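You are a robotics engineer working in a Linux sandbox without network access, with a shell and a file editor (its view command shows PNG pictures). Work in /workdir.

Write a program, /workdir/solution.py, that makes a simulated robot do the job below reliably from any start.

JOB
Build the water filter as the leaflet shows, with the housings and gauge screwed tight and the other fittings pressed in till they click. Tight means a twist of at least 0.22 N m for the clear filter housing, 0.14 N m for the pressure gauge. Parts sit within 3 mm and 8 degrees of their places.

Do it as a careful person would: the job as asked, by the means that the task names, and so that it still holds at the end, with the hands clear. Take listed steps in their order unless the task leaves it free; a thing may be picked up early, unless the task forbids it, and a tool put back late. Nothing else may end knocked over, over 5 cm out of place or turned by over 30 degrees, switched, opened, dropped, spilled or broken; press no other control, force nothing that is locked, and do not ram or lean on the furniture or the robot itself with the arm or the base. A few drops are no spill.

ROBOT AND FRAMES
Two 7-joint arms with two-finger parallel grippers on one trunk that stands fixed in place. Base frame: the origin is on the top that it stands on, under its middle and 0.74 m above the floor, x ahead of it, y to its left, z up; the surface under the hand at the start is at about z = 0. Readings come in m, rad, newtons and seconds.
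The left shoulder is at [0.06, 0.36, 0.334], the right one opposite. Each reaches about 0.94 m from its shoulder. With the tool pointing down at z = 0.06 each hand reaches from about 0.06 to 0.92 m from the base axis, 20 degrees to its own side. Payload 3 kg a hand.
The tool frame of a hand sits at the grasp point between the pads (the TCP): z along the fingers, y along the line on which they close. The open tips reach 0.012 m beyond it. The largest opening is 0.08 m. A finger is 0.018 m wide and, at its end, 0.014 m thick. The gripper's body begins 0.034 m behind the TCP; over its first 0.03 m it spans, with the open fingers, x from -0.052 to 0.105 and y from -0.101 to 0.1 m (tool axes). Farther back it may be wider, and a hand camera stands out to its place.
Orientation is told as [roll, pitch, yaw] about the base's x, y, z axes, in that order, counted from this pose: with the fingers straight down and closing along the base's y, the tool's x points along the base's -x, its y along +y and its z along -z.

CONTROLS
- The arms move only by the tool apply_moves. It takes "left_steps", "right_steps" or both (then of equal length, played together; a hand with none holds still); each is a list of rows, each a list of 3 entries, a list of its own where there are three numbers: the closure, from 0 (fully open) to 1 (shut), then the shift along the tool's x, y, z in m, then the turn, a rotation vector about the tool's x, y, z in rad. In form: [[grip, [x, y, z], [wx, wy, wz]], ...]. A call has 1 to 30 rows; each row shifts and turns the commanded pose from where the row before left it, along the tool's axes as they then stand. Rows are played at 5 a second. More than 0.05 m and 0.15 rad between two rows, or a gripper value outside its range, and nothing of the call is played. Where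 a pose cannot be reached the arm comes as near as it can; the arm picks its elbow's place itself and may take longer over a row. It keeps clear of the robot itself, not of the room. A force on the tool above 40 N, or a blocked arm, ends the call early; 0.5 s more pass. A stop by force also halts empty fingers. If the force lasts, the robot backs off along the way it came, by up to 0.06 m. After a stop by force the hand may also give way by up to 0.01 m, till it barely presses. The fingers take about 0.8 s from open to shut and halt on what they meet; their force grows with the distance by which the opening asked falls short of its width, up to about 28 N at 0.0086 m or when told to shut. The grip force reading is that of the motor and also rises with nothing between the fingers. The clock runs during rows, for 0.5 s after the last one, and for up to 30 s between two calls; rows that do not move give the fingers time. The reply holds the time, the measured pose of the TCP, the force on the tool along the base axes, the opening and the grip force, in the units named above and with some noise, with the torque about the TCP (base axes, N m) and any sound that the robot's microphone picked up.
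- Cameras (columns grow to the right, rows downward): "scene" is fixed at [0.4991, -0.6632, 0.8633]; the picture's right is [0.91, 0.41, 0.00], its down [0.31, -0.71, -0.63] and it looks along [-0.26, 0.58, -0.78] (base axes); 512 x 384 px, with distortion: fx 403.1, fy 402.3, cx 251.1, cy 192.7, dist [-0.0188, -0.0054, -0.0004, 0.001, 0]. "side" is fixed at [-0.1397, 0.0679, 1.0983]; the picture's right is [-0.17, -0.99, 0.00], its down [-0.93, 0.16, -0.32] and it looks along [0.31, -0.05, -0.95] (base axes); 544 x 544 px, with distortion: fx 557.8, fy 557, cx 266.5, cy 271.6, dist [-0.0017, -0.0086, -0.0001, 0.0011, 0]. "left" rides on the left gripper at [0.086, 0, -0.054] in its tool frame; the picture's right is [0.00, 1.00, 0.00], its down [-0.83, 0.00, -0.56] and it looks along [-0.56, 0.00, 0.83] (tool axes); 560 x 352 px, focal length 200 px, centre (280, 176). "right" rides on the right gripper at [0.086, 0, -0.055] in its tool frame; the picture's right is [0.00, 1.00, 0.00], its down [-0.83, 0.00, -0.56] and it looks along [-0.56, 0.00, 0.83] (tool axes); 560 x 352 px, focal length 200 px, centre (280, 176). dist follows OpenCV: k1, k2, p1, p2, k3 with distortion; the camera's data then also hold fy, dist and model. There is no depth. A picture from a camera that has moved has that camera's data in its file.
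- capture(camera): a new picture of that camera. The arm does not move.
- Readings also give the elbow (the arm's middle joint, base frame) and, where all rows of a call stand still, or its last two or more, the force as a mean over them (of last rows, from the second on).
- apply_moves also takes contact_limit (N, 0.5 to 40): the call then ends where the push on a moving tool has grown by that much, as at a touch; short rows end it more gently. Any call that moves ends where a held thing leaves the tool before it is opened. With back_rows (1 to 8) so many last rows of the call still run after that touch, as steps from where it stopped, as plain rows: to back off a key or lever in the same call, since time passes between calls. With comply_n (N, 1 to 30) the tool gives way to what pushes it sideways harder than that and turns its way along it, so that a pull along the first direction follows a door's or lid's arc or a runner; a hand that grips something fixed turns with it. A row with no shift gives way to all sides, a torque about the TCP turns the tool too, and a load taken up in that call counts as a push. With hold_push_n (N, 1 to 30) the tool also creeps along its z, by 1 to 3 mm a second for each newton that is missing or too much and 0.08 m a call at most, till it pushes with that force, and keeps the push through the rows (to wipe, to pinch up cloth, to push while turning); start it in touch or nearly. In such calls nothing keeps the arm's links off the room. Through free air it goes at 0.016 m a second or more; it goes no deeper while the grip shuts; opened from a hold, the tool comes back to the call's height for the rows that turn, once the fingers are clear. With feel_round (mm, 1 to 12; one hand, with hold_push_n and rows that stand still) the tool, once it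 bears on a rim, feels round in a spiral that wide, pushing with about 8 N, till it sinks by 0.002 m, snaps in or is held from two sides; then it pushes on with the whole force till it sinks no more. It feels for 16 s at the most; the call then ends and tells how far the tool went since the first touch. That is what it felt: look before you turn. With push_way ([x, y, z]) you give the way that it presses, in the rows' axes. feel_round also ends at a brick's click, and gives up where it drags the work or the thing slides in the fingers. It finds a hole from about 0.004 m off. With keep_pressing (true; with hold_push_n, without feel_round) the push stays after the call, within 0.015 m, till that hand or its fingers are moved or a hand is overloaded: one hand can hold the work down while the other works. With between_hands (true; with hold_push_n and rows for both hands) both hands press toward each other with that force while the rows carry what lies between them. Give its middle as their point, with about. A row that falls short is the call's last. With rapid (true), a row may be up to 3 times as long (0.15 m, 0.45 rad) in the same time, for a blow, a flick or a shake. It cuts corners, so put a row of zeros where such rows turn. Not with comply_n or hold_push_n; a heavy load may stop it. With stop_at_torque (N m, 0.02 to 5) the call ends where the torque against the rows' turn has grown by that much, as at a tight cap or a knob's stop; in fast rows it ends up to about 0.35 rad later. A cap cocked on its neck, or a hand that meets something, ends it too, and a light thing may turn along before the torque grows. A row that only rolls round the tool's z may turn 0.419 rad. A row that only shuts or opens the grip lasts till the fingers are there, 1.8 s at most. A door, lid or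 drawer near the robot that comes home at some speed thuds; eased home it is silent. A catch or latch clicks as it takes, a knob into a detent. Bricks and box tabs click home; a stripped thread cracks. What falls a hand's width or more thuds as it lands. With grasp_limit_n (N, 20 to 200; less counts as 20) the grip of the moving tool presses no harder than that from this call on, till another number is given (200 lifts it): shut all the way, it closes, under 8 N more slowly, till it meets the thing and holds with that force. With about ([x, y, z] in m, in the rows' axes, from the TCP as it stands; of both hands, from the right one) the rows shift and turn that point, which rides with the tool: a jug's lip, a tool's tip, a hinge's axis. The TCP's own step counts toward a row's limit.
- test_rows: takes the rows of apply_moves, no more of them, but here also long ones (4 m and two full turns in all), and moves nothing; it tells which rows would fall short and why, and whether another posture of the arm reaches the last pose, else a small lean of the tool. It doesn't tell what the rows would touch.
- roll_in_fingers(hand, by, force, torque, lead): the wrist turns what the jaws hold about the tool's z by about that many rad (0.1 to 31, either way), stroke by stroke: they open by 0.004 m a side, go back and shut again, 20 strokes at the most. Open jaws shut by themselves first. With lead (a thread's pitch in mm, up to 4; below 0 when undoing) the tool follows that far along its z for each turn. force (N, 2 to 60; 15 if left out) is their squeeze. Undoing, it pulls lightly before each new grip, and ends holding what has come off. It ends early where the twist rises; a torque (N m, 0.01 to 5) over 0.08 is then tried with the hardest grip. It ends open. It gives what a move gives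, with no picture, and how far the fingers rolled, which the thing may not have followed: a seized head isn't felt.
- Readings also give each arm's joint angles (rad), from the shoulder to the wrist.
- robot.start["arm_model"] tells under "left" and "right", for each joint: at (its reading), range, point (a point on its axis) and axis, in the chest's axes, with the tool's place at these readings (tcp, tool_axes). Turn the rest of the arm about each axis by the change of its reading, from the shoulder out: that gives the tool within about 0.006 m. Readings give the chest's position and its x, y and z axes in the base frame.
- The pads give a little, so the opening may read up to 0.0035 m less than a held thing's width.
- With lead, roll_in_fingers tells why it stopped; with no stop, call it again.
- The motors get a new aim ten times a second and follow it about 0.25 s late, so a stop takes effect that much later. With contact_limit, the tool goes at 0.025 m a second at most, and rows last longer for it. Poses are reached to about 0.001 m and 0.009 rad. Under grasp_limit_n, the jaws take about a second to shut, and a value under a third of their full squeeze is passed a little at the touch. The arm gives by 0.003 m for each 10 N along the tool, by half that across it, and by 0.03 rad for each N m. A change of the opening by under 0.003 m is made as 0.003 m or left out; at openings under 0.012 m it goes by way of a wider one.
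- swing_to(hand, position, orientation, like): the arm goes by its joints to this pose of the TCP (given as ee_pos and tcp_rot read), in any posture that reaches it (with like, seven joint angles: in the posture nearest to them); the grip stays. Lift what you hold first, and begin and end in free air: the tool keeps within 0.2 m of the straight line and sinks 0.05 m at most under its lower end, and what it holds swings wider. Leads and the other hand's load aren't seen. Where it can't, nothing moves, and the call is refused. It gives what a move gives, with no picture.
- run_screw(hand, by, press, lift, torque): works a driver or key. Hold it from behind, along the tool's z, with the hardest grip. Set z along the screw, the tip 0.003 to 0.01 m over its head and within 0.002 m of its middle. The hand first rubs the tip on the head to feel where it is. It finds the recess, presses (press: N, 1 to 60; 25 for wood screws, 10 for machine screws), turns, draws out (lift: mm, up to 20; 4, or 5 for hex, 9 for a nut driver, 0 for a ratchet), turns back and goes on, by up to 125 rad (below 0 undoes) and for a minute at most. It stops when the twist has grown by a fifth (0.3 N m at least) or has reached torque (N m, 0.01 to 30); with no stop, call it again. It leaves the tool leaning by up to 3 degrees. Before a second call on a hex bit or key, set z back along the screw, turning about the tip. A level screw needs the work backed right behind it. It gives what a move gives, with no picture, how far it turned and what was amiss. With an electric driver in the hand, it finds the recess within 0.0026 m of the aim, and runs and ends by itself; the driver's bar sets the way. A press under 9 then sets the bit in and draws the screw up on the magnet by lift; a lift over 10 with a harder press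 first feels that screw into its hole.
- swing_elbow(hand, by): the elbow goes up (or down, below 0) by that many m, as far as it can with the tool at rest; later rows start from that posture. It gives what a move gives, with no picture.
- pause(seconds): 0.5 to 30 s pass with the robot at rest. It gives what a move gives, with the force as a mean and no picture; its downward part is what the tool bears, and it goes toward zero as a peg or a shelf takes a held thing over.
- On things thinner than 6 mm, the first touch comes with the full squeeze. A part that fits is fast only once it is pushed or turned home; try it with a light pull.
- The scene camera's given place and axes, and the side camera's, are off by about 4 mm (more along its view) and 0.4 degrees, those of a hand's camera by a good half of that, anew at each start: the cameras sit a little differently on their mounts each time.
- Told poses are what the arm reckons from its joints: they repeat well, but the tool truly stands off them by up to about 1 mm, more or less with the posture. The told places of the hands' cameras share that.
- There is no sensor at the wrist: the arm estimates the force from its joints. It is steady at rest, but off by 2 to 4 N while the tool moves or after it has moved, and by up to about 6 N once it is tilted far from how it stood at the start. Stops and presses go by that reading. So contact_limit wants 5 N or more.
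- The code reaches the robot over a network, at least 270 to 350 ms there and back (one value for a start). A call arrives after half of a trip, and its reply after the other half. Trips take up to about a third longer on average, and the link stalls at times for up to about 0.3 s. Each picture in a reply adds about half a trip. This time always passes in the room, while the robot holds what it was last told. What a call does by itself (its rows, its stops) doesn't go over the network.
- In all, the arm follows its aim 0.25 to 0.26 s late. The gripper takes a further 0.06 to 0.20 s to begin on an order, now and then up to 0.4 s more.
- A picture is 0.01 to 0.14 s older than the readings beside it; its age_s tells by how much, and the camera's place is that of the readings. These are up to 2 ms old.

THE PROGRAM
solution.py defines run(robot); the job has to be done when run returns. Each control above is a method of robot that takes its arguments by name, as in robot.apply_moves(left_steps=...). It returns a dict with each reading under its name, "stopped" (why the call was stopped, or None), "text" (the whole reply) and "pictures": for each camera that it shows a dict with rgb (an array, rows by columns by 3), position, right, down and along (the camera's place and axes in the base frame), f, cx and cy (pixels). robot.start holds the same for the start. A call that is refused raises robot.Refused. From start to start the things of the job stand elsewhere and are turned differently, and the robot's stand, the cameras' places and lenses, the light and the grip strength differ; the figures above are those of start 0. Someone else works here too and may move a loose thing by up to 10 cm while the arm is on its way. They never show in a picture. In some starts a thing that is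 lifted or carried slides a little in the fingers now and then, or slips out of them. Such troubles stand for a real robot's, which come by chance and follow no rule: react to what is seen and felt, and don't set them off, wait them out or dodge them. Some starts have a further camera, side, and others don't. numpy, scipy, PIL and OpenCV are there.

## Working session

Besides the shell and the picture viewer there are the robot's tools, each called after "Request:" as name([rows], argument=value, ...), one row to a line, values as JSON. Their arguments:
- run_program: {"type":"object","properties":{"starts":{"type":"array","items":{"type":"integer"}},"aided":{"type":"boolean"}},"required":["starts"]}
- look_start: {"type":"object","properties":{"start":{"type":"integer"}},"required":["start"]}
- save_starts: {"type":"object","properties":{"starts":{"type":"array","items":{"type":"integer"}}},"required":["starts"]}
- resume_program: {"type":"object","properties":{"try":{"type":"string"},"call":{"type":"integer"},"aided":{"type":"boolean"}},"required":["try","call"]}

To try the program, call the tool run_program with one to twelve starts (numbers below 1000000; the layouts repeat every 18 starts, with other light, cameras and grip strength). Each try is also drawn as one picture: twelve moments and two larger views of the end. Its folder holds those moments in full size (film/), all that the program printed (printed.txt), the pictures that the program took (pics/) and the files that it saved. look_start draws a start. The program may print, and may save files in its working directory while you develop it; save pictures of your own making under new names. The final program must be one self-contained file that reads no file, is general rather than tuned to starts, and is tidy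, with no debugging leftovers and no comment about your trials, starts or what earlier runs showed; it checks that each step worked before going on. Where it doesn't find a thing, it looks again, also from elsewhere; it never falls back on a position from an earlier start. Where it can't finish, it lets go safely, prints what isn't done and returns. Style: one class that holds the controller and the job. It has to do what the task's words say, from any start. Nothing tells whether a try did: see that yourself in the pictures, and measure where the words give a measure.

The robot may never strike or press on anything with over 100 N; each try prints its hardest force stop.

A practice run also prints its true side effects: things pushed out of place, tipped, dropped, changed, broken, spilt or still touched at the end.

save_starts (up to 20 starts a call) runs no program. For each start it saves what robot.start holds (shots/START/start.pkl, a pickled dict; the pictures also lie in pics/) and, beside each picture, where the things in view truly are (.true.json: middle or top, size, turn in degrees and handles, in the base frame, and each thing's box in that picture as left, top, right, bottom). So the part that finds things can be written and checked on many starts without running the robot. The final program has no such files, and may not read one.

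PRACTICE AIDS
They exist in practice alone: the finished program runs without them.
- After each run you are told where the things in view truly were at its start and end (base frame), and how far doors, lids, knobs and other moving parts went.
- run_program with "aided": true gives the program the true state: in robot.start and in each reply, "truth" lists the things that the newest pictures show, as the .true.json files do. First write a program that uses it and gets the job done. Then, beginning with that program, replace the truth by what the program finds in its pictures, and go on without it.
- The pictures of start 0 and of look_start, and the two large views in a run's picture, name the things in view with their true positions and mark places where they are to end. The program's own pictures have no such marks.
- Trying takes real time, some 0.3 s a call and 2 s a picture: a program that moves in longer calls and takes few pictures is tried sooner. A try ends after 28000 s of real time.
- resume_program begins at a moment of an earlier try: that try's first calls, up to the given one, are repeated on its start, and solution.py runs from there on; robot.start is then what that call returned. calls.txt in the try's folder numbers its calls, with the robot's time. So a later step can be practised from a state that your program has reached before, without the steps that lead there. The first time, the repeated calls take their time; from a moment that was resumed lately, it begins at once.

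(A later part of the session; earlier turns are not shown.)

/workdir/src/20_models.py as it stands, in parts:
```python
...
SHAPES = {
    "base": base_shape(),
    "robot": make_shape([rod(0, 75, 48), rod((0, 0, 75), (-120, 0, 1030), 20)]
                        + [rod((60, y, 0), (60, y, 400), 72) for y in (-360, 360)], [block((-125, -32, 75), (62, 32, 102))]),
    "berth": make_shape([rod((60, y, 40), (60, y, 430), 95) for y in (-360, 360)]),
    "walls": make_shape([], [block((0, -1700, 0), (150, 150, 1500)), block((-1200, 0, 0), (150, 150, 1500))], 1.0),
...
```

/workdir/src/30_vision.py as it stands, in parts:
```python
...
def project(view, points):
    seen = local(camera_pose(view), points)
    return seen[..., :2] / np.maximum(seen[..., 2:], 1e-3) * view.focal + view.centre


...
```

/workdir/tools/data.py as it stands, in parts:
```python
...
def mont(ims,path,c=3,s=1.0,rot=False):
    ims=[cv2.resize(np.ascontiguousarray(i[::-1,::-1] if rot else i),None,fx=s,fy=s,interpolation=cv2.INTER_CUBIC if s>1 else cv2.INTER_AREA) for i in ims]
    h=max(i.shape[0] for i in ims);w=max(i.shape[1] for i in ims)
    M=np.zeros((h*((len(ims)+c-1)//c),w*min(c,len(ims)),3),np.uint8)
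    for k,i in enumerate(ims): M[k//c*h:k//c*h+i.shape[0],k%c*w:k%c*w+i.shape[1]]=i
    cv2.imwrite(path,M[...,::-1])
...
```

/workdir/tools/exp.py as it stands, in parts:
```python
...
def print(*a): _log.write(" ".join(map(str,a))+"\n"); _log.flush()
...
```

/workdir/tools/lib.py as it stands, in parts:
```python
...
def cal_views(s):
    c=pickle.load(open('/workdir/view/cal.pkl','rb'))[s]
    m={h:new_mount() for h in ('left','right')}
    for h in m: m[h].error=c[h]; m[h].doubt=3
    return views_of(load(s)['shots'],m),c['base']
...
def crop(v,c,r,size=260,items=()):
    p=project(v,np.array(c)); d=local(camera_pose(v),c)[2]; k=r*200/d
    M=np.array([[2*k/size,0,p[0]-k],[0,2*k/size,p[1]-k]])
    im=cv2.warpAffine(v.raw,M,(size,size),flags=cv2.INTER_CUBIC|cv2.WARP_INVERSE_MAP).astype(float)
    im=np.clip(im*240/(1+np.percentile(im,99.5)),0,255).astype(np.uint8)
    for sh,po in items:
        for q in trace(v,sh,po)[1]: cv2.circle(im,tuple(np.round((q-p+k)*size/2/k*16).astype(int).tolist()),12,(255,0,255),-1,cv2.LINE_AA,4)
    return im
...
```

```bash
cd /workdir; cat src/40_arm.py src/44_ways.py; cat tools/why.py tools/t_plan.py
```

```text
# ------------------------------------------------------------- kinematics

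EASY_POSTURE = np.array([0, 0.1, 0, 2.3, 0, 0.7, 0])
TIGHTEST_ELBOW = 2.96


def make_chain(model, chest):
    """The fixed steps between an arm's joints, each of which turns about its own z."""
    steps, before = [], inverse(chest)
    for point, axis, at in zip(model["point"], model["axis"], model["at"]):
        joint = frame(point, turn_onto(Z, unit(axis)))
        steps.append(inverse(before) @ joint @ frame(axes=turn(-at * Z)))
        before = joint
    tool = frame(model["tcp"], Rotation.from_matrix(np.transpose(model["tool_axes"])).as_matrix())
    low, high = np.transpose(model["range"]) + [[0.1], [-0.1]]
    low[3], high[3] = 0.85, TIGHTEST_ELBOW
    return Record(steps=steps, tip=inverse(before) @ tool, low=low, high=high, shoulder=(steps[0] @ steps[1])[:3, 3])


def joint_frames(chain, postures):
    """For each posture, the frames of the seven joints and of the tool."""
    postures = np.atleast_2d(postures)
    spins = np.tile(np.eye(4), postures.shape + (1, 1))
    spins[..., 0, 0] = spins[..., 1, 1] = np.cos(postures)
    spins[..., 1, 0] = np.sin(postures)
    spins[..., 0, 1] = -spins[..., 1, 0]
    frames = [chain.steps[0] @ spins[:, 0]]
    for k in range(1, 7):
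        frames.append(frames[-1] @ chain.steps[k] @ spins[:, k])
    return np.stack(frames + [frames[-1] @ chain.tip], 1)


def follow(chain, postures, goals, rounds=3, ease=0.0):
    """The postures that reach the goals by the least joint motion, as the arm's own control does; nan if none.

    With `ease`, the elbow also settles toward standing upright over the line from shoulder to wrist.
    """
    postures = np.array(postures, float, ndmin=2)
    live = np.isfinite(postures).all(1)
    angles, goals = postures[live], np.reshape(goals, (-1, 4, 4))[live]
    for left in range(rounds * live.any(), 0, -1):
        frames = joint_frames(chain, angles)
        axes, tool = frames[:, :7, :3, 2], frames[:, 7]
        rates = np.concatenate([np.cross(axes, tool[:, None, :3, 3] - frames[:, :7, :3, 3]), axes], 2)
        spin = Rotation.from_matrix(goals[:, :3, :3] @ tool[:, :3, :3].transpose(0, 2, 1)).as_rotvec()
        error = np.hstack([goals[:, :3, 3] - tool[:, :3, 3], spin])
        drift = -ease * (left > 2) * angles * (0, 0, 1, 0, 0, 0, 0)
        wanted = error - np.einsum("nji,nj->ni", rates, drift)
        push = np.linalg.solve(rates.transpose(0, 2, 1) @ rates + 1e-5 * np.eye(6), wanted[..., None])
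        step = drift + (rates @ push)[..., 0]
        size = np.abs(step).max(1, keepdims=True)
        angles = angles + step / np.maximum(1, size / 0.5)
        reached = (size[:, 0] < 0.02) & np.all((chain.low - 0.03 < angles) & (angles < chain.high + 0.03), 1)
        postures[live] = np.where(reached[:, None], angles, np.nan)
    return postures


def postures_for(chain, goals, bend=1, swivel=0.0):
    """Postures that reach the goals with the wrist bent one way (1) or the other (-1); nan if none."""
    def aim(joint, have, want):
        frames = joint_frames(chain, postures)
        axis = frames[:, joint, :3, 2]
        have, want = np.cross(axis, have(frames)), np.cross(axis, want)
        postures[:, joint] += np.arctan2(np.sum(np.cross(have, want) * axis, 1), np.sum(have * want, 1))

    folds = np.linspace(3.0, 0.5, 26)
    spans = joint_frames(chain, np.outer(folds, np.eye(7)[3]))[:, 4, :3, 3] - chain.shoulder
    wrist = goals[:, :3, 3] - 0.207 * goals[:, :3, 2] - chain.shoulder
    postures = np.tile(EASY_POSTURE * (1, 1, 1, 1, 1, bend, 1) + swivel * np.eye(7)[2], (len(goals), 1))
    offset = -0.088 * wrist * (1, 1, 0) / np.linalg.norm(wrist[:, :2], axis=1, keepdims=True)
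    for _ in range(2):
        postures[:, 3] = np.interp(np.linalg.norm(wrist + offset, axis=1), np.linalg.norm(spans, axis=1), folds)
        for joint in (0, 1):
            aim(joint, lambda frames: frames[:, 4, :3, 3] - chain.shoulder, wrist + offset)
        for joint in (4, 5) if bend > 0 else (5,):
            aim(joint, lambda frames: frames[:, 7, :3, 2], goals[:, :3, 2])
        frames = joint_frames(chain, postures)
        offset = frames[:, 4, :3, 3] - frames[:, 7, :3, 3] + 0.207 * frames[:, 7, :3, 2]
    aim(6, lambda frames: frames[:, 7, :3, 0], goals[:, :3, 0])
    middle = (chain.low + chain.high) / 2
    return follow(chain, wrap(postures - middle) + middle, goals, 7, ease=float(not swivel))


def posture_costs(chain, postures):
    """How awkward postures are; inf beyond the joints' ranges."""
    spare = np.minimum(postures - chain.low, chain.high - postures)
    costs = np.sum(np.exp(-spare.clip(0) / (0.2, 0.2, 0.2, 0.05, 0.3, 0.12, 0.2)), 1) * 2 + 0.15 * postures[:, 4] ** 2
    return np.where(np.all(spare > 0, 1), costs + 0.8 * postures[:, 2] ** 2, np.inf)


ARM_RADII = np.array([80, 85, 75, 70, 65, 55, 55, 60]) * MM


def arm_balls(frames):
    """Centres of balls that cover an arm from the upper arm to the last joint."""
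    upper, elbow, wrist, tool = (frames[:, k, :3, 3] for k in (2, 3, 4, 7))
    forearm, side, pointing = (frames[:, k, :3, 2] for k in (4, 5, 7))
    back = forearm * np.sign(np.sum(forearm * (elbow - wrist), 1, keepdims=True))
    return np.stack([upper, elbow, wrist + 0.27 * back, wrist + 0.14 * back, wrist, wrist + 0.07 * side,
                     wrist - 0.07 * side, tool - 0.207 * pointing], 1)


def arm_thing(chain, posture):
    """An arm at rest as an obstacle for the other one, with the berth that the robot keeps round it."""
    frames = joint_frames(chain, posture)[0]
    joints = [chain.shoulder * (1, 1, 0), *frames[[1, 2, 3, 4], :3, 3], carry(frames[7], -0.207 * Z), frames[6, :3, 3]]
    axles = [(carry(frames[k], -0.08 * Z), carry(frames[k], 0.08 * Z)) for k in (1, 3)]
    links = [rod((a + 0.07 * unit(a - b)) / MM, (b + 0.07 * unit(b - a)) / MM, 100, rims="")
             for a, b in [*zip(joints, joints[1:]), *axles]]
    hand = block((-75, -125, -130), (135, 125, 35), within=frames[7], edges=False)
    return Record(kind="arm", shape=make_shape(links, [hand], 1.0), pose=np.eye(4))


def plan_stroke(scene, kind, pose):
    """The stance from which an upright round part is best turned clockwise, with the `sweep` of one stroke."""
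    own, poses, best = relief([make_thing(kind, pose)], 2), alike_poses(kind, pose), Record(cost=np.inf)
    for grip in (Record(**{**vars(grip), "gaps": (5,)}) for grip in grips_of(kind) if grip.cost == 0):
        tools = poses @ grip.pose
        room, openings = hand_costs(scene.maps, own, tools, grip)
        for arm in scene.arms * bool(room.min() + 3 < best.cost):
            worst, first = reach_costs(arm.chain, tools, 0.05, scene.things, arm.idle_twin, scene.thorough)
            worst, postures = worst + room + failure_costs(arm, tools), first
            for count in range(1, 23):
                postures = follow(arm.chain, postures, np.roll(tools, count, 0))
                here = np.roll(room, count) + arm_costs(arm.chain, postures, scene.things, arm.idle_twin)
                worst = np.maximum(worst, here)
                postures[worst > best.cost] = np.nan
                k = worst.argmin()
                if worst[k] + 70 / count < best.cost:
                    best = Record(arm=arm, grip=grip, tool=tools[k], posture=first[k], opening=openings[k],
                                  sweep=count * 15 * DEG, cost=worst[k] + 70 / count)
    return best


def plan_poke(scene, place, outward):
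    """The easiest stance at which the shut fingertips come down on a place; a leaning edge points outward."""
    tools, stances = [], []
    for spin, lean in itertools.product(range(0, 360, 20), np.radians(range(-45, 46, 15))):
        if not lean or abs(spin % 180 - 90) < 45:
            axes = turn((azimuth_of(outward) + spin * DEG) * Z) @ turn(lean * Y) @ DOWN
            tools.append(frame(place - axes @ (-0.009 * np.sign(lean), 0, 0.012), axes))
    tools = np.array(tools)
    room = hand_costs(scene.maps, scene.maps, tools, Record(width=0, gaps=(0,)))[0]
    for arm in scene.arms:
        costs, postures = reach_costs(arm.chain, tools, 0.05, scene.things, arm.idle_twin, True)
        costs += room + failure_costs(arm, tools) + 2 * length(arm.aim[:3, 3] - place)
        k = costs.argmin()
        stances.append(Record(arm=arm, tool=tools[k], posture=postures[k], cost=costs[k], opening=0))
    return min(stances, key=lambda stance: stance.cost)


def lookout(eye, heading, dip):
    """The tool pose at which the hand's camera looks from a point along a heading, dipped by so many degrees."""
    axes = turn(heading * DEG * Z) @ turn((dip - 56) * DEG * Y) @ DOWN
    return frame(eye - axes @ CAMERA_PLACE, axes)


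def lookouts(scene, place):
    """Stances of the best placed arm from which its camera sees a place on the table."""
    eyes = [(0.28 * (math.sin(dip * DEG) * Z - math.cos(dip * DEG) * level(heading * DEG))
             + aside * level((heading + 90) * DEG) + (*place[:2], 0.03), heading, dip)
            for heading, dip, aside in itertools.product(range(0, 360, 30), (56, 78), (-0.1, 0, 0.1))]
    tools, choices = np.array([lookout(*eye) for eye in eyes]), []
    room = crowding(scene.maps, tools, np.vstack([HAND_POINTS, finger_points(0.08)]), [(10, np.inf)], lambda _: 0.02)
    hidden = [2 * np.any(room_round(scene.things, np.linspace(place, eye, 30)[2:]) < 0) for eye, _, _ in eyes]
    for arm in scene.arms:
        costs, postures = reach_costs(arm.chain, tools, 0, scene.things, arm.idle_twin)
        costs += room + hidden + failure_costs(arm, tools)
        choices.append([Record(arm=arm, tool=tools[k], posture=postures[k], cost=costs[k], eye=eyes[k][0])
                        for k in np.flatnonzero(np.isfinite(costs))])
    return max(choices, key=lambda stances: sum(math.exp(-stance.cost) for stance in stances))


# ------------------------------------------------------------------- ways

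PARKED = np.array([-0.25, -0.6, 0, 2.35, 0, 1.25, 0])
WAY_MARGINS = ((3, np.inf), (6, 6), (10, 3))


def ladder(chain, tool, posture, points, things, idle):
    """Rungs from a pose straight up, as far as the arm gets, each with the cost of leaving or arriving there."""
    rungs, lowest = [], carry(tool, points)[:, 2].min()
    for height in 0.03 * np.arange(12):
        if height:
            posture = follow(chain, posture, shifted(tool, height * Z), 4)[0]
            if np.isnan(posture[0]) or arm_room(chain, posture, things, idle)[0] < -0.015:
                break
        cost = 10 * height + 60 * max(0, 0.135 - lowest - height)
        rungs.append(Record(tool=shifted(tool, height * Z), posture=posture, cost=cost))
    return rungs


def joint_line(start, end, step):
    return np.linspace(start, end, 2 + int(length(end - start) / step))


def plan_way(scene, chain, start, goal, points, idle):
    """The way between two stances for a hand made of the points: up, by the joints to above the goal, and down."""
    def swing_cost(start, end):
        postures = joint_line(start, end, 0.04)
        tools = joint_frames(chain, postures)[:, 7]
        room = arm_room(chain, postures, scene.things, idle).min()
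        return (crowding(scene.maps, tools, points, WAY_MARGINS, lambda cells: 1.5 * CELL * cells).max()
                + (2 * math.exp(-room / 0.02) if room > -0.02 else np.inf) + length(end - start))

    ups, downs = (ladder(chain, end.tool, end.posture, points, scene.things, idle) for end in (start, goal))
    best = Record(cost=np.inf)
    for up, down in sorted(itertools.product(ups, downs), key=lambda pair: pair[0].cost + pair[1].cost):
        if up.cost + down.cost + length(up.posture - down.posture) + 0.5 < best.cost:
            way = Record(rungs=[up, down], cost=up.cost + down.cost + swing_cost(up.posture, down.posture))
            best = min(best, way, key=lambda way: way.cost)
    if best.cost > 9 + length(start.posture - goal.posture):
        for heading, lean in itertools.product((-0.8, -0.25, 0.25, 0.8), (-0.6, -0.1)):
            posture = np.array([heading, lean, 0, 1.9 - 0.75 * lean, 0, 1.25, (start.posture + goal.posture)[6] / 2])
            via = Record(posture=posture, tool=joint_frames(chain, posture)[0, 7])
            (first, up), (second, down) = (min(((rung.cost + swing_cost(rung.posture, posture), rung) for rung in rungs),
                                               key=lambda pair: pair[0]) for rungs in (ups, downs))
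            best = min(best, Record(rungs=[up, via, down], cost=first + second + 1), key=lambda way: way.cost)
    return best
"""why.py layouts kind n : clearances (hand/other, hand/own, shut fingers, open fingers, fingers/own) and reach costs, at the part and at its seat"""
from t_plan import *
def before(s,kind):
    arms,T=setup(s); order=list(SEAT); base=T[0]
    T=[t for t in T if t.kind not in order[:order.index(kind)]]
    for k,xy in [('housing',c) for c in COLLARS.values()]+list(COLLARS.items())+list(PORTS.items()):
        if order.index(k)<order.index(kind): T.append(make_thing(k,base.pose@frame(np.array((*xy,SEAT[k][0]-7*(k=='housing')))*MM,turn(Z*math.pi*(k=='elbow')))))
    return arms,T
def why(arms,O,part,n):
    kind=part.kind; maps=relief(O+[make_thing('berth',np.eye(4))]); own=relief([part],2); rows=[]
    print(kind,'at',middle_of(part)*1000,'up',part.pose[2,:3],'foot',round(foot_of(kind,part.pose)*1000,1))
    for n_,g in enumerate(grips_of(kind)+rough_grips(part)):
        tools=alike_poses(kind,part.pose)@g.pose; tools=tools[(tools[:,2,2]<.1)&(abs(tools[:,2,1])<.6)]
        if not len(tools): continue
        f=finger_points(g.width+2*MM*g.gaps[-1])
        R=np.array([headroom([maps[2]],tools,HAND_POINTS)[0]-.0021,headroom([own[2]],tools,HAND_POINTS)[0]-.003,headroom([maps[1]],tools,finger_points(g.width))[0],headroom([maps[1]],tools,f)[0],headroom([own[1]],tools,finger_points(g.width+2*MM*g.gaps[0]))[0]]).T*1000
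        C=np.array([reach_costs(a.chain,tools,.05,O,a.idle_twin,True)[0] for a in arms]).T
        rows+=[(r.min(),n_,'w%.0f'%(g.width*1e3),tilt(t),round(azimuth_of(-t[:3,2])/DEG),round(t[2,1],2),r.round(1),c.round(1)) for r,t,c in zip(R,tools,C)]
    rows.sort(key=lambda r:-r[0])
    for r in rows[:1]+[r for r in rows if np.isfinite(r[-1]).any()][:n]: print('    ',*r[1:])
if __name__=='__main__':
    kind,n=sys.argv[2],int(sys.argv[3])
    for s in eval(sys.argv[1]):
        arms,T=before(s,kind); print('layout',s)
        for part in [t for t in T if t.kind==kind and (len(sys.argv)<5 or eval(sys.argv[4])(t))]: why(arms,[t for t in T if t is not part],part,n)
        if kind in PORTS: why(arms,[t for t in T if t.kind!=kind],make_thing(kind,T[0].pose@frame(np.array((*PORTS[kind],SEAT[kind][0]))*MM,turn(Z*math.pi*(kind=='elbow')))),n)
import sys,time
from lib import *
np.set_printoptions(suppress=True,precision=2,linewidth=200)
PARK=np.array([-0.25,-0.6,0,2.35,0,1.25,0])
SEAT={'ring':(55,55),'cream':(37,56),'black':(37,56),'green':(37,56),'housing':(45.4,129),'elbow':(35.7,47.7),'gauge':(40,45.5),'stopper':(35,45.5),'knob':(40.5,52.5),'spout':(35.5,53.5)}
import os
if not os.path.exists('/workdir/view/walls.pkl'):
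    o={}
    for s in range(18):
        W,_=col_views(s); wy=0.4+table_edge(W[3:6],np.array([.55,.4,0]),Y,.35); o[s]=(0.45+table_edge(W[3:6],np.array([.45,wy-.17,0]),X,.15),wy)
    pickle.dump(o,open('/workdir/view/walls.pkl','wb'))
WALLS=pickle.load(open('/workdir/view/walls.pkl','rb'))
def setup(s):
    st=load(s)['start']; chest=frame(st['chest position'],np.transpose(st['chest axes']))
    arms=[Record(name=h,chain=make_chain(st['arm_model'][h],chest),failures=[]) for h in ('left','right')]
    for a,b in (arms,arms[::-1]): a.idle_twin=arm_thing(b.chain,PARK)
    T=[make_thing(k,at_rest(k,p) if k in HOLDS else p) for k,p in pickle.load(open(f'/workdir/view/found{s}.pkl','rb'))]
    return arms,T+[make_thing('robot',np.eye(4)),make_thing('walls',frame((*WALLS[s],0)))]
def tilt(t): return round(angle_between(t[:3,2],-Z)/DEG)
if __name__=='__main__':
  for s in eval(sys.argv[1]):
    arms,T=setup(s); base=T[0]; t0=time.time(); line=''
    jobs=[('ring',c) for c in COLLARS.values()]+list(COLLARS.items())+[('housing',c) for c in COLLARS.values()]+list(PORTS.items())
    for kind,xy in jobs:
        seat=base.pose@frame(np.array((*xy,SEAT[kind][0]))*MM,turn(Z*math.pi*(kind=='elbow'))); line+=f" {kind[:2]}:"
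        for n in range(3):
          for styles in (False,True):
            opts=[]
            for part in [t for t in T if t.kind==kind and not hasattr(t,'done')]:
                O=[t for t in T if t is not part]
                sc=Record(arms=arms,things=O,maps=relief(O+[make_thing('berth',np.eye(4))]),thorough=styles)
                opts.append(plan_move(sc,part,seat,(SEAT[kind][1]-SEAT[kind][0])*MM,2+2*n))
            m=min(opts,key=lambda o:o.cost); part=m.part
            if m.cost<12: break
          if m.cost>1e3: line+='XXXXX'; break
          if m.cost>6 or n: line+=f"{m.take.arm.name[0].upper()}{tilt(m.take.tool)}/{tilt(m.put.tool)}={m.cost:.0f}"+'*'*styles+'~'*int(m.take.grip.cost>1.4)
          if m.put.final: break
          line+='P>' if m.put.part[2,3]>.035 else 'S>' if m.put.depth else '>'; part.pose=m.put.part
        part.pose=shifted(seat,-Z*{'ring':.021,'housing':.0074,'gauge':.0037}.get(kind,0)); part.done=1
    print(s,f'{time.time()-t0:.0f}s',line,flush=True)
```

```bash
cd /workdir/tools; export OMP_NUM_THREADS=1; python top.py "[0,4,14,5]"; cat top.py
```

```text
import sys
from lib import *
COL={**PAL,None:(200,200,200),'steel':(160,160,190)}
def topview(things,k=420,extra=()):
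    im=np.full((int(.85*k),int(1.2*k),3),(90,60,30),np.uint8)
    P=[];C=[]
    for kind,pose in things:
        sk=SK.setdefault(kind,None) or skin(SHAPES[kind],int(300+60000*SHAPES[kind].reach**1.2)); SK[kind]=sk
        P.append(carry(pose,sk.points)); C+=[COL[c] for c in sk.colours]
    for p,c in extra: P.append(p); C+=[c]*len(p)
    P=np.vstack(P); C=np.array(C); o=np.argsort(P[:,2]); P=P[o]; C=C[o]
    r=((.8-P[:,0])*k).astype(int); c=((.6-P[:,1])*k).astype(int); ok=(r>=0)&(r<im.shape[0]-1)&(c>=0)&(c<im.shape[1]-1)
    for a in (0,1):
        for b in (0,1): im[r[ok]+a,c[ok]+b]=C[ok]
    return im
SK={}
if __name__=='__main__':
    ims=[]
    for s in eval(sys.argv[1]):
        im=topview(pickle.load(open(f'/workdir/view/found{s}.pkl','rb'))+[('robot',np.eye(4))]); cv2.putText(im,str(s),(5,25),0,.9,(255,255,0),2); ims.append(im)
    mont(ims,'/workdir/view/a.png',4)
```

View /workdir/view/a.png

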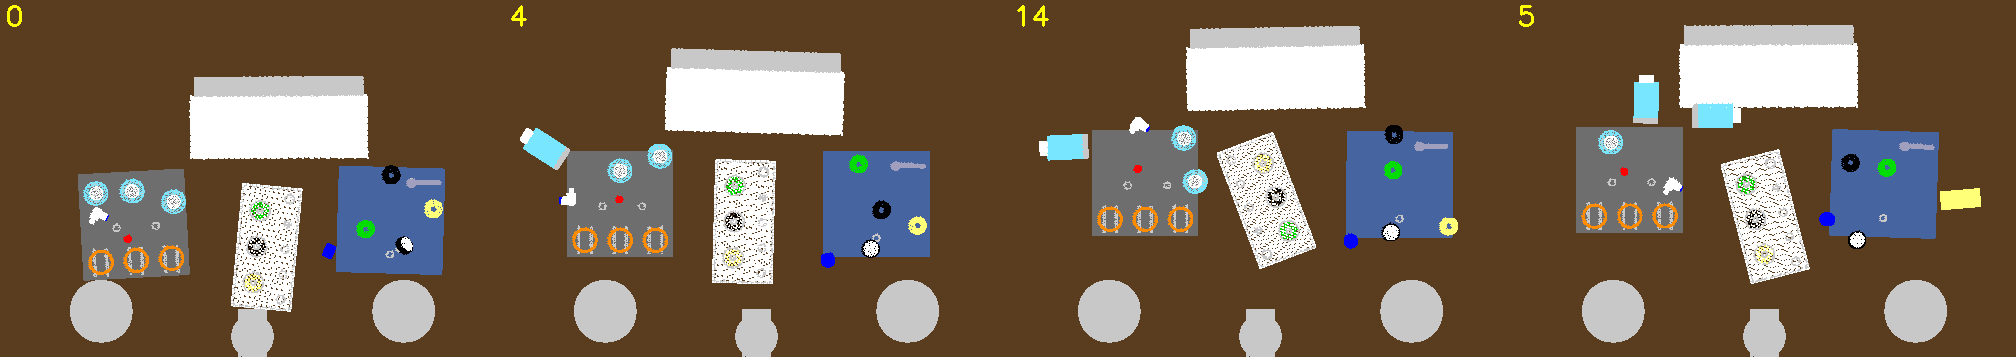

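View /workdir/start0/pics/000_scene.png

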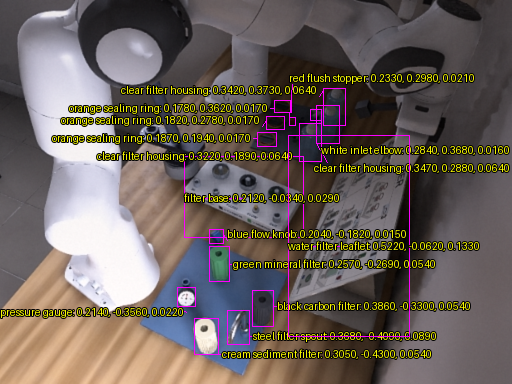

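```bash
cd /workdir/tools; export OMP_NUM_THREADS=1; python why.py "[0,4]" elbow 5
```

```text
layout 0
elbow at [283.69 367.56  16.89] up [-0.07 -1.   -0.04] foot 8.0
     40 w37 13 152 -0.0 [20.6 29.7  5.3  5.3 13.3] [3.5 inf]
     40 w37 13 152 -0.0 [20.6 29.7  5.3  5.3 13.3] [3.5 inf]
     74 w37 13 152 0.0 [20.6 29.3  5.3  5.3 13.3] [ 4. inf]
     78 w37 47 -28 0.0 [ 8.8 15.9  5.   5.  13. ] [0.1 0.4]
     37 w37 32 -28 -0.0 [ 5.  12.1  4.9  4.9 12.9] [0.9 0.3]
     77 w37 32 -28 0.0 [26.5 33.6  4.9  4.9 12.9] [0.4 0.3]
elbow at [ 79.13 -65.5   55.2 ] up [0. 0. 1.] foot 35.7
     35 w37 45 -95 0.0 [33.1 32.2 13.8 22.7 56.7] [inf inf]
     89 w18 15 -5 0.0 [-56.5  26.2   6.6  19.7  53.7] [1.2 3.6]
     100 w18 15 -5 0.0 [-56.5  24.1   6.6  19.7  53.7] [1.2 3.6]
     88 w18 30 -5 0.0 [-63.8  29.    6.   19.7  53.7] [0.2 1.3]
     101 w18 30 -5 0.0 [-63.8  29.9   6.   19.7  53.7] [0.2 1.3]
     87 w18 45 -5 0.0 [-73.4  29.2   7.5 -47.3  53.7] [0.4 0.6]
layout 4
elbow at [333.28 450.03  18.03] up [-0.16 -0.99 -0.01] foot 8.0
     40 w37 14 3 -0.0 [43.3 29.7  7.5  7.5 15.3] [1.6 inf]
     40 w37 14 3 -0.0 [43.3 29.7  7.5  7.5 15.3] [1.6 inf]
     74 w37 14 3 0.0 [40.1 29.3  7.5  7.5 15.3] [2.2 inf]
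     41 w37 29 3 -0.0 [32.4 22.7  7.4  7.5 15.3] [0.1 inf]
     73 w37 29 3 0.0 [12.9 20.   7.4  7.5 15.3] [0.6 inf]
     42 w37 44 3 -0.0 [14.7 21.8  7.4  7.4 15.2] [0.1 inf]
elbow at [142.59 -10.51  55.2 ] up [0. 0. 1.] foot 35.7
     66 w37 60 -92 0.0 [44.9 44.  10.  22.7 56.7] [inf inf]
     70 w37 84 -92 0.0 [ 5.   4.1  9.2 22.7 56.7] [inf  4.]
     18 w37 36 -92 0.0 [-0.2 35.8 10.3 22.7 56.7] [0.8 inf]
     62 w37 36 -92 0.0 [-0.2 35.8 10.3 22.7 56.7] [0.3 inf]
     17 w37 42 -92 0.0 [-1.8 37.6 10.5 22.7 56.7] [1.4 inf]
     63 w37 42 -92 0.0 [-1.8 65.8 10.5 22.7 56.7] [ 1. inf]
```

```bash
cd /workdir/tools; export OMP_NUM_THREADS=1; cat data.py lib.py; ls ../runs ../shots 2>/dev/null | tr '\n' ' '
```

```text
import pickle,glob,numpy as np,cv2
def load(s): return pickle.load(open(glob.glob(f'/workdir/runs/00[56]_start{s}/shots.pkl')[0],'rb'))
def mont(ims,path,c=3,s=1.0,rot=False):
    ims=[cv2.resize(np.ascontiguousarray(i[::-1,::-1] if rot else i),None,fx=s,fy=s,interpolation=cv2.INTER_CUBIC if s>1 else cv2.INTER_AREA) for i in ims]
    h=max(i.shape[0] for i in ims);w=max(i.shape[1] for i in ims)
    M=np.zeros((h*((len(ims)+c-1)//c),w*min(c,len(ims)),3),np.uint8)
    for k,i in enumerate(ims): M[k//c*h:k//c*h+i.shape[0],k%c*w:k%c*w+i.shape[1]]=i
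    cv2.imwrite(path,M[...,::-1])
def truth(s):
    d=load(s); th={}
    for sh in d['shots']:
        for t in sh['truth']: th[(t['name'],tuple(np.round(t['centre'],2)))]=t
    return list(th.values())
import glob as _g
for _f in sorted(_g.glob('/workdir/src/[1-5]*.py')): exec(compile(open(_f).read(),_f,'exec'))
from data import *
def tool_of(read,h): return frame(read[h+'_ee_pos'],Rotation.from_euler('xyz',read[h+'_tcp_rot']).as_matrix()@DOWN)
def new_mount(): return Record(error=np.eye(4),doubt=8,white=np.ones(3))
def views_of(shots,mounts=None):
    mounts=mounts or {h:new_mount() for h in ('left','right')}
    out=[]
    for s in shots:
        v=make_view(s['pic'],mounts[s['h']],tool_of(s['read'],s['h']),s['read'][s['h']+'_opening']); v.raw=s['pic']['rgb']; v.h=s['h']; v.truth=s.get('truth'); out.append(v)
    return out
def draw(view,items,scale=3,box=None,gain=None,col=(255,255,0)):
    P=[trace(view,sh,po)[1] for sh,po in items]
    if box is None:
        A=np.vstack(P)
        if not len(A): return np.zeros((8,8,3),np.uint8)
        box=[max(0,int(A[:,0].min()-8)),max(0,int(A[:,1].min()-8)),int(A[:,0].max()+9),int(A[:,1].max()+9)]
    im=view.raw[box[1]:box[3],box[0]:box[2]].astype(np.float32)
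    if scale>50: scale=scale/max(im.shape[:2])
    im=np.clip(im*(gain or 240/np.percentile(im,99.5)),0,255).astype(np.uint8)
    im=cv2.resize(im,None,fx=scale,fy=scale,interpolation=cv2.INTER_CUBIC)
    for p in np.vstack(P) if P else []:
        cv2.circle(im,tuple(np.round(((p-box[:2]+0.5)*scale-0.5)*16).astype(int).tolist()),10,col,-1,cv2.LINE_AA,4)
    return im
def cal_views(s):
    c=pickle.load(open('/workdir/view/cal.pkl','rb'))[s]
    m={h:new_mount() for h in ('left','right')}
    for h in m: m[h].error=c[h]; m[h].doubt=3
    return views_of(load(s)['shots'],m),c['base']
PAL=dict(wood=(120,80,30),white=(255,255,255),cream=(255,255,120),clear=(120,230,255),grey=(110,110,110),black=(0,0,0),azure=(70,100,160),blue=(0,0,255),red=(255,0,0),orange=(255,140,0),green=(0,220,0))
def labels(v):
    T=dict(TONE_TABLE); T['black']=T['black']-0.7*T['grey']
    rest=1-sum(T[n] for n in PAL)
    L=sum(T[n][:,None]*np.array(c) for n,c in PAL.items())+rest[:,None]*np.array((200,0,200))
    return L.clip(0,255).astype(np.uint8)[v.tones]
DECKPTS=np.array([(x,y,34) for x in (-125,-43,43,125) for y in (-15,10,55)])*MM
def col_views(s):
    W,B=cal_views(s)
    for V in (W[:6],W[6:]):
        for v in V: v.tones=tone_map(v); v.grain=grain_map(v)
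    return W,B
def crop(v,c,r,size=260,items=()):
    p=project(v,np.array(c)); d=local(camera_pose(v),c)[2]; k=r*200/d
    M=np.array([[2*k/size,0,p[0]-k],[0,2*k/size,p[1]-k]])
    im=cv2.warpAffine(v.raw,M,(size,size),flags=cv2.INTER_CUBIC|cv2.WARP_INVERSE_MAP).astype(float)
    im=np.clip(im*240/(1+np.percentile(im,99.5)),0,255).astype(np.uint8)
    for sh,po in items:
        for q in trace(v,sh,po)[1]: cv2.circle(im,tuple(np.round((q-p+k)*size/2/k*16).astype(int).tolist()),12,(255,0,255),-1,cv2.LINE_AA,4)
    return im
BASE=SHAPES['base']
../runs: 002_start3 003_start3 004_start4 005_start0 005_start1 005_start2 005_start3 005_start4 005_start5 005_start6 005_start7 005_start8 006_start10 006_start11 006_start12 006_start13 006_start14 006_start15 006_start16 006_start17 006_start9 007_start7 008_start25 008_start43 008_start61 008_start7 008_start79 009_start0 009_start1 009_start19 009_start25 009_start37 009_start55 009_start7 010_start19 010_start37 010_start55 011_start8 012_start0 012_start18 012_start36 013_start1 013_start7 014_start1 014_start19 014_start25 014_start43 014_start7 015_start1 016_start1 017_start1 018_start1 018_start12 018_start13 018_start15 018_start16 018_start2 018_start7 018_start8  ../shots: 0 1 10 11 12 13 14 15 16 17 18 19 2 3 4 5 6 7 8 9 
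```

View /workdir/start0/pics/000_side.png

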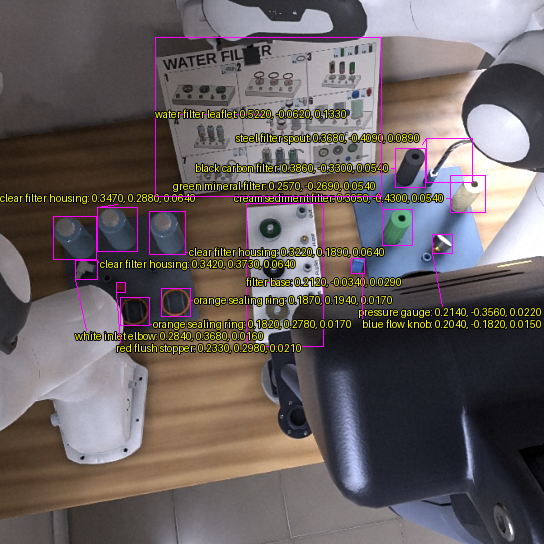

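```bash
cd /workdir/tools; export OMP_NUM_THREADS=1; cat > /tmp/a.py <<'E'
from lib import *
W,B=cal_views(0)
ims=[]
for i,v in enumerate(W):
    p=project(v,np.array([.05,-.02,.07]))
    if -20<p[0]<580 and -20<p[1]<370: ims.append(crop(v,(.06,-.02,.07),.14,520,[(SHAPES['robot'],np.eye(4))])); print(i,p)
mont(ims[:6],'/tmp/p.png',3)
E
PYTHONPATH=. python /tmp/a.py
```

```text
Traceback (most recent call last):
  File "/tmp/a.py", line 1, in <module>
    from lib import *
  File "/workdir/tools/lib.py", line 2, in <module>
    for _f in sorted(_g.glob('/workdir/src/[1-5]*.py')): exec(compile(open(_f).read(),_f,'exec'))
                                                         ~~~~^^^^^^^^^^^^^^^^^^^^^^^^^^^^^^^^^^^^
  File "/workdir/src/10_geometry.py", line 6, in <module>
    import cv2
ModuleNotFoundError: No module named 'cv2'
```

View /tmp/p.png

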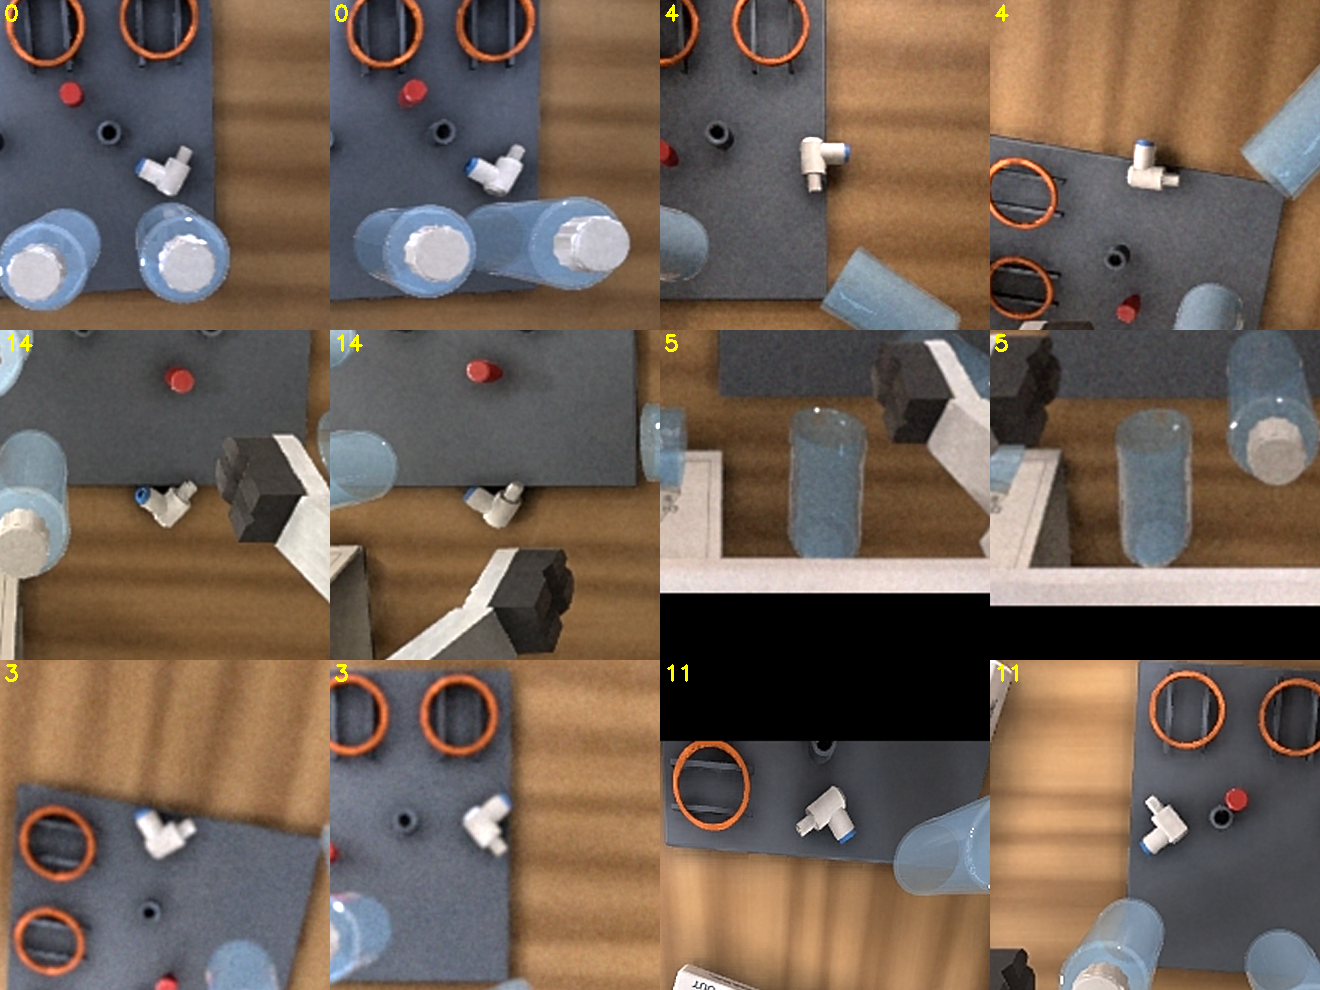

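```bash
cd /workdir/tools; export OMP_NUM_THREADS=1; python < /tmp/a.py
```

```text
1 [ 81.16704711 215.96770965]
7 [498.71296149 160.66620646]
11 [516.5031617  369.06787873]
```

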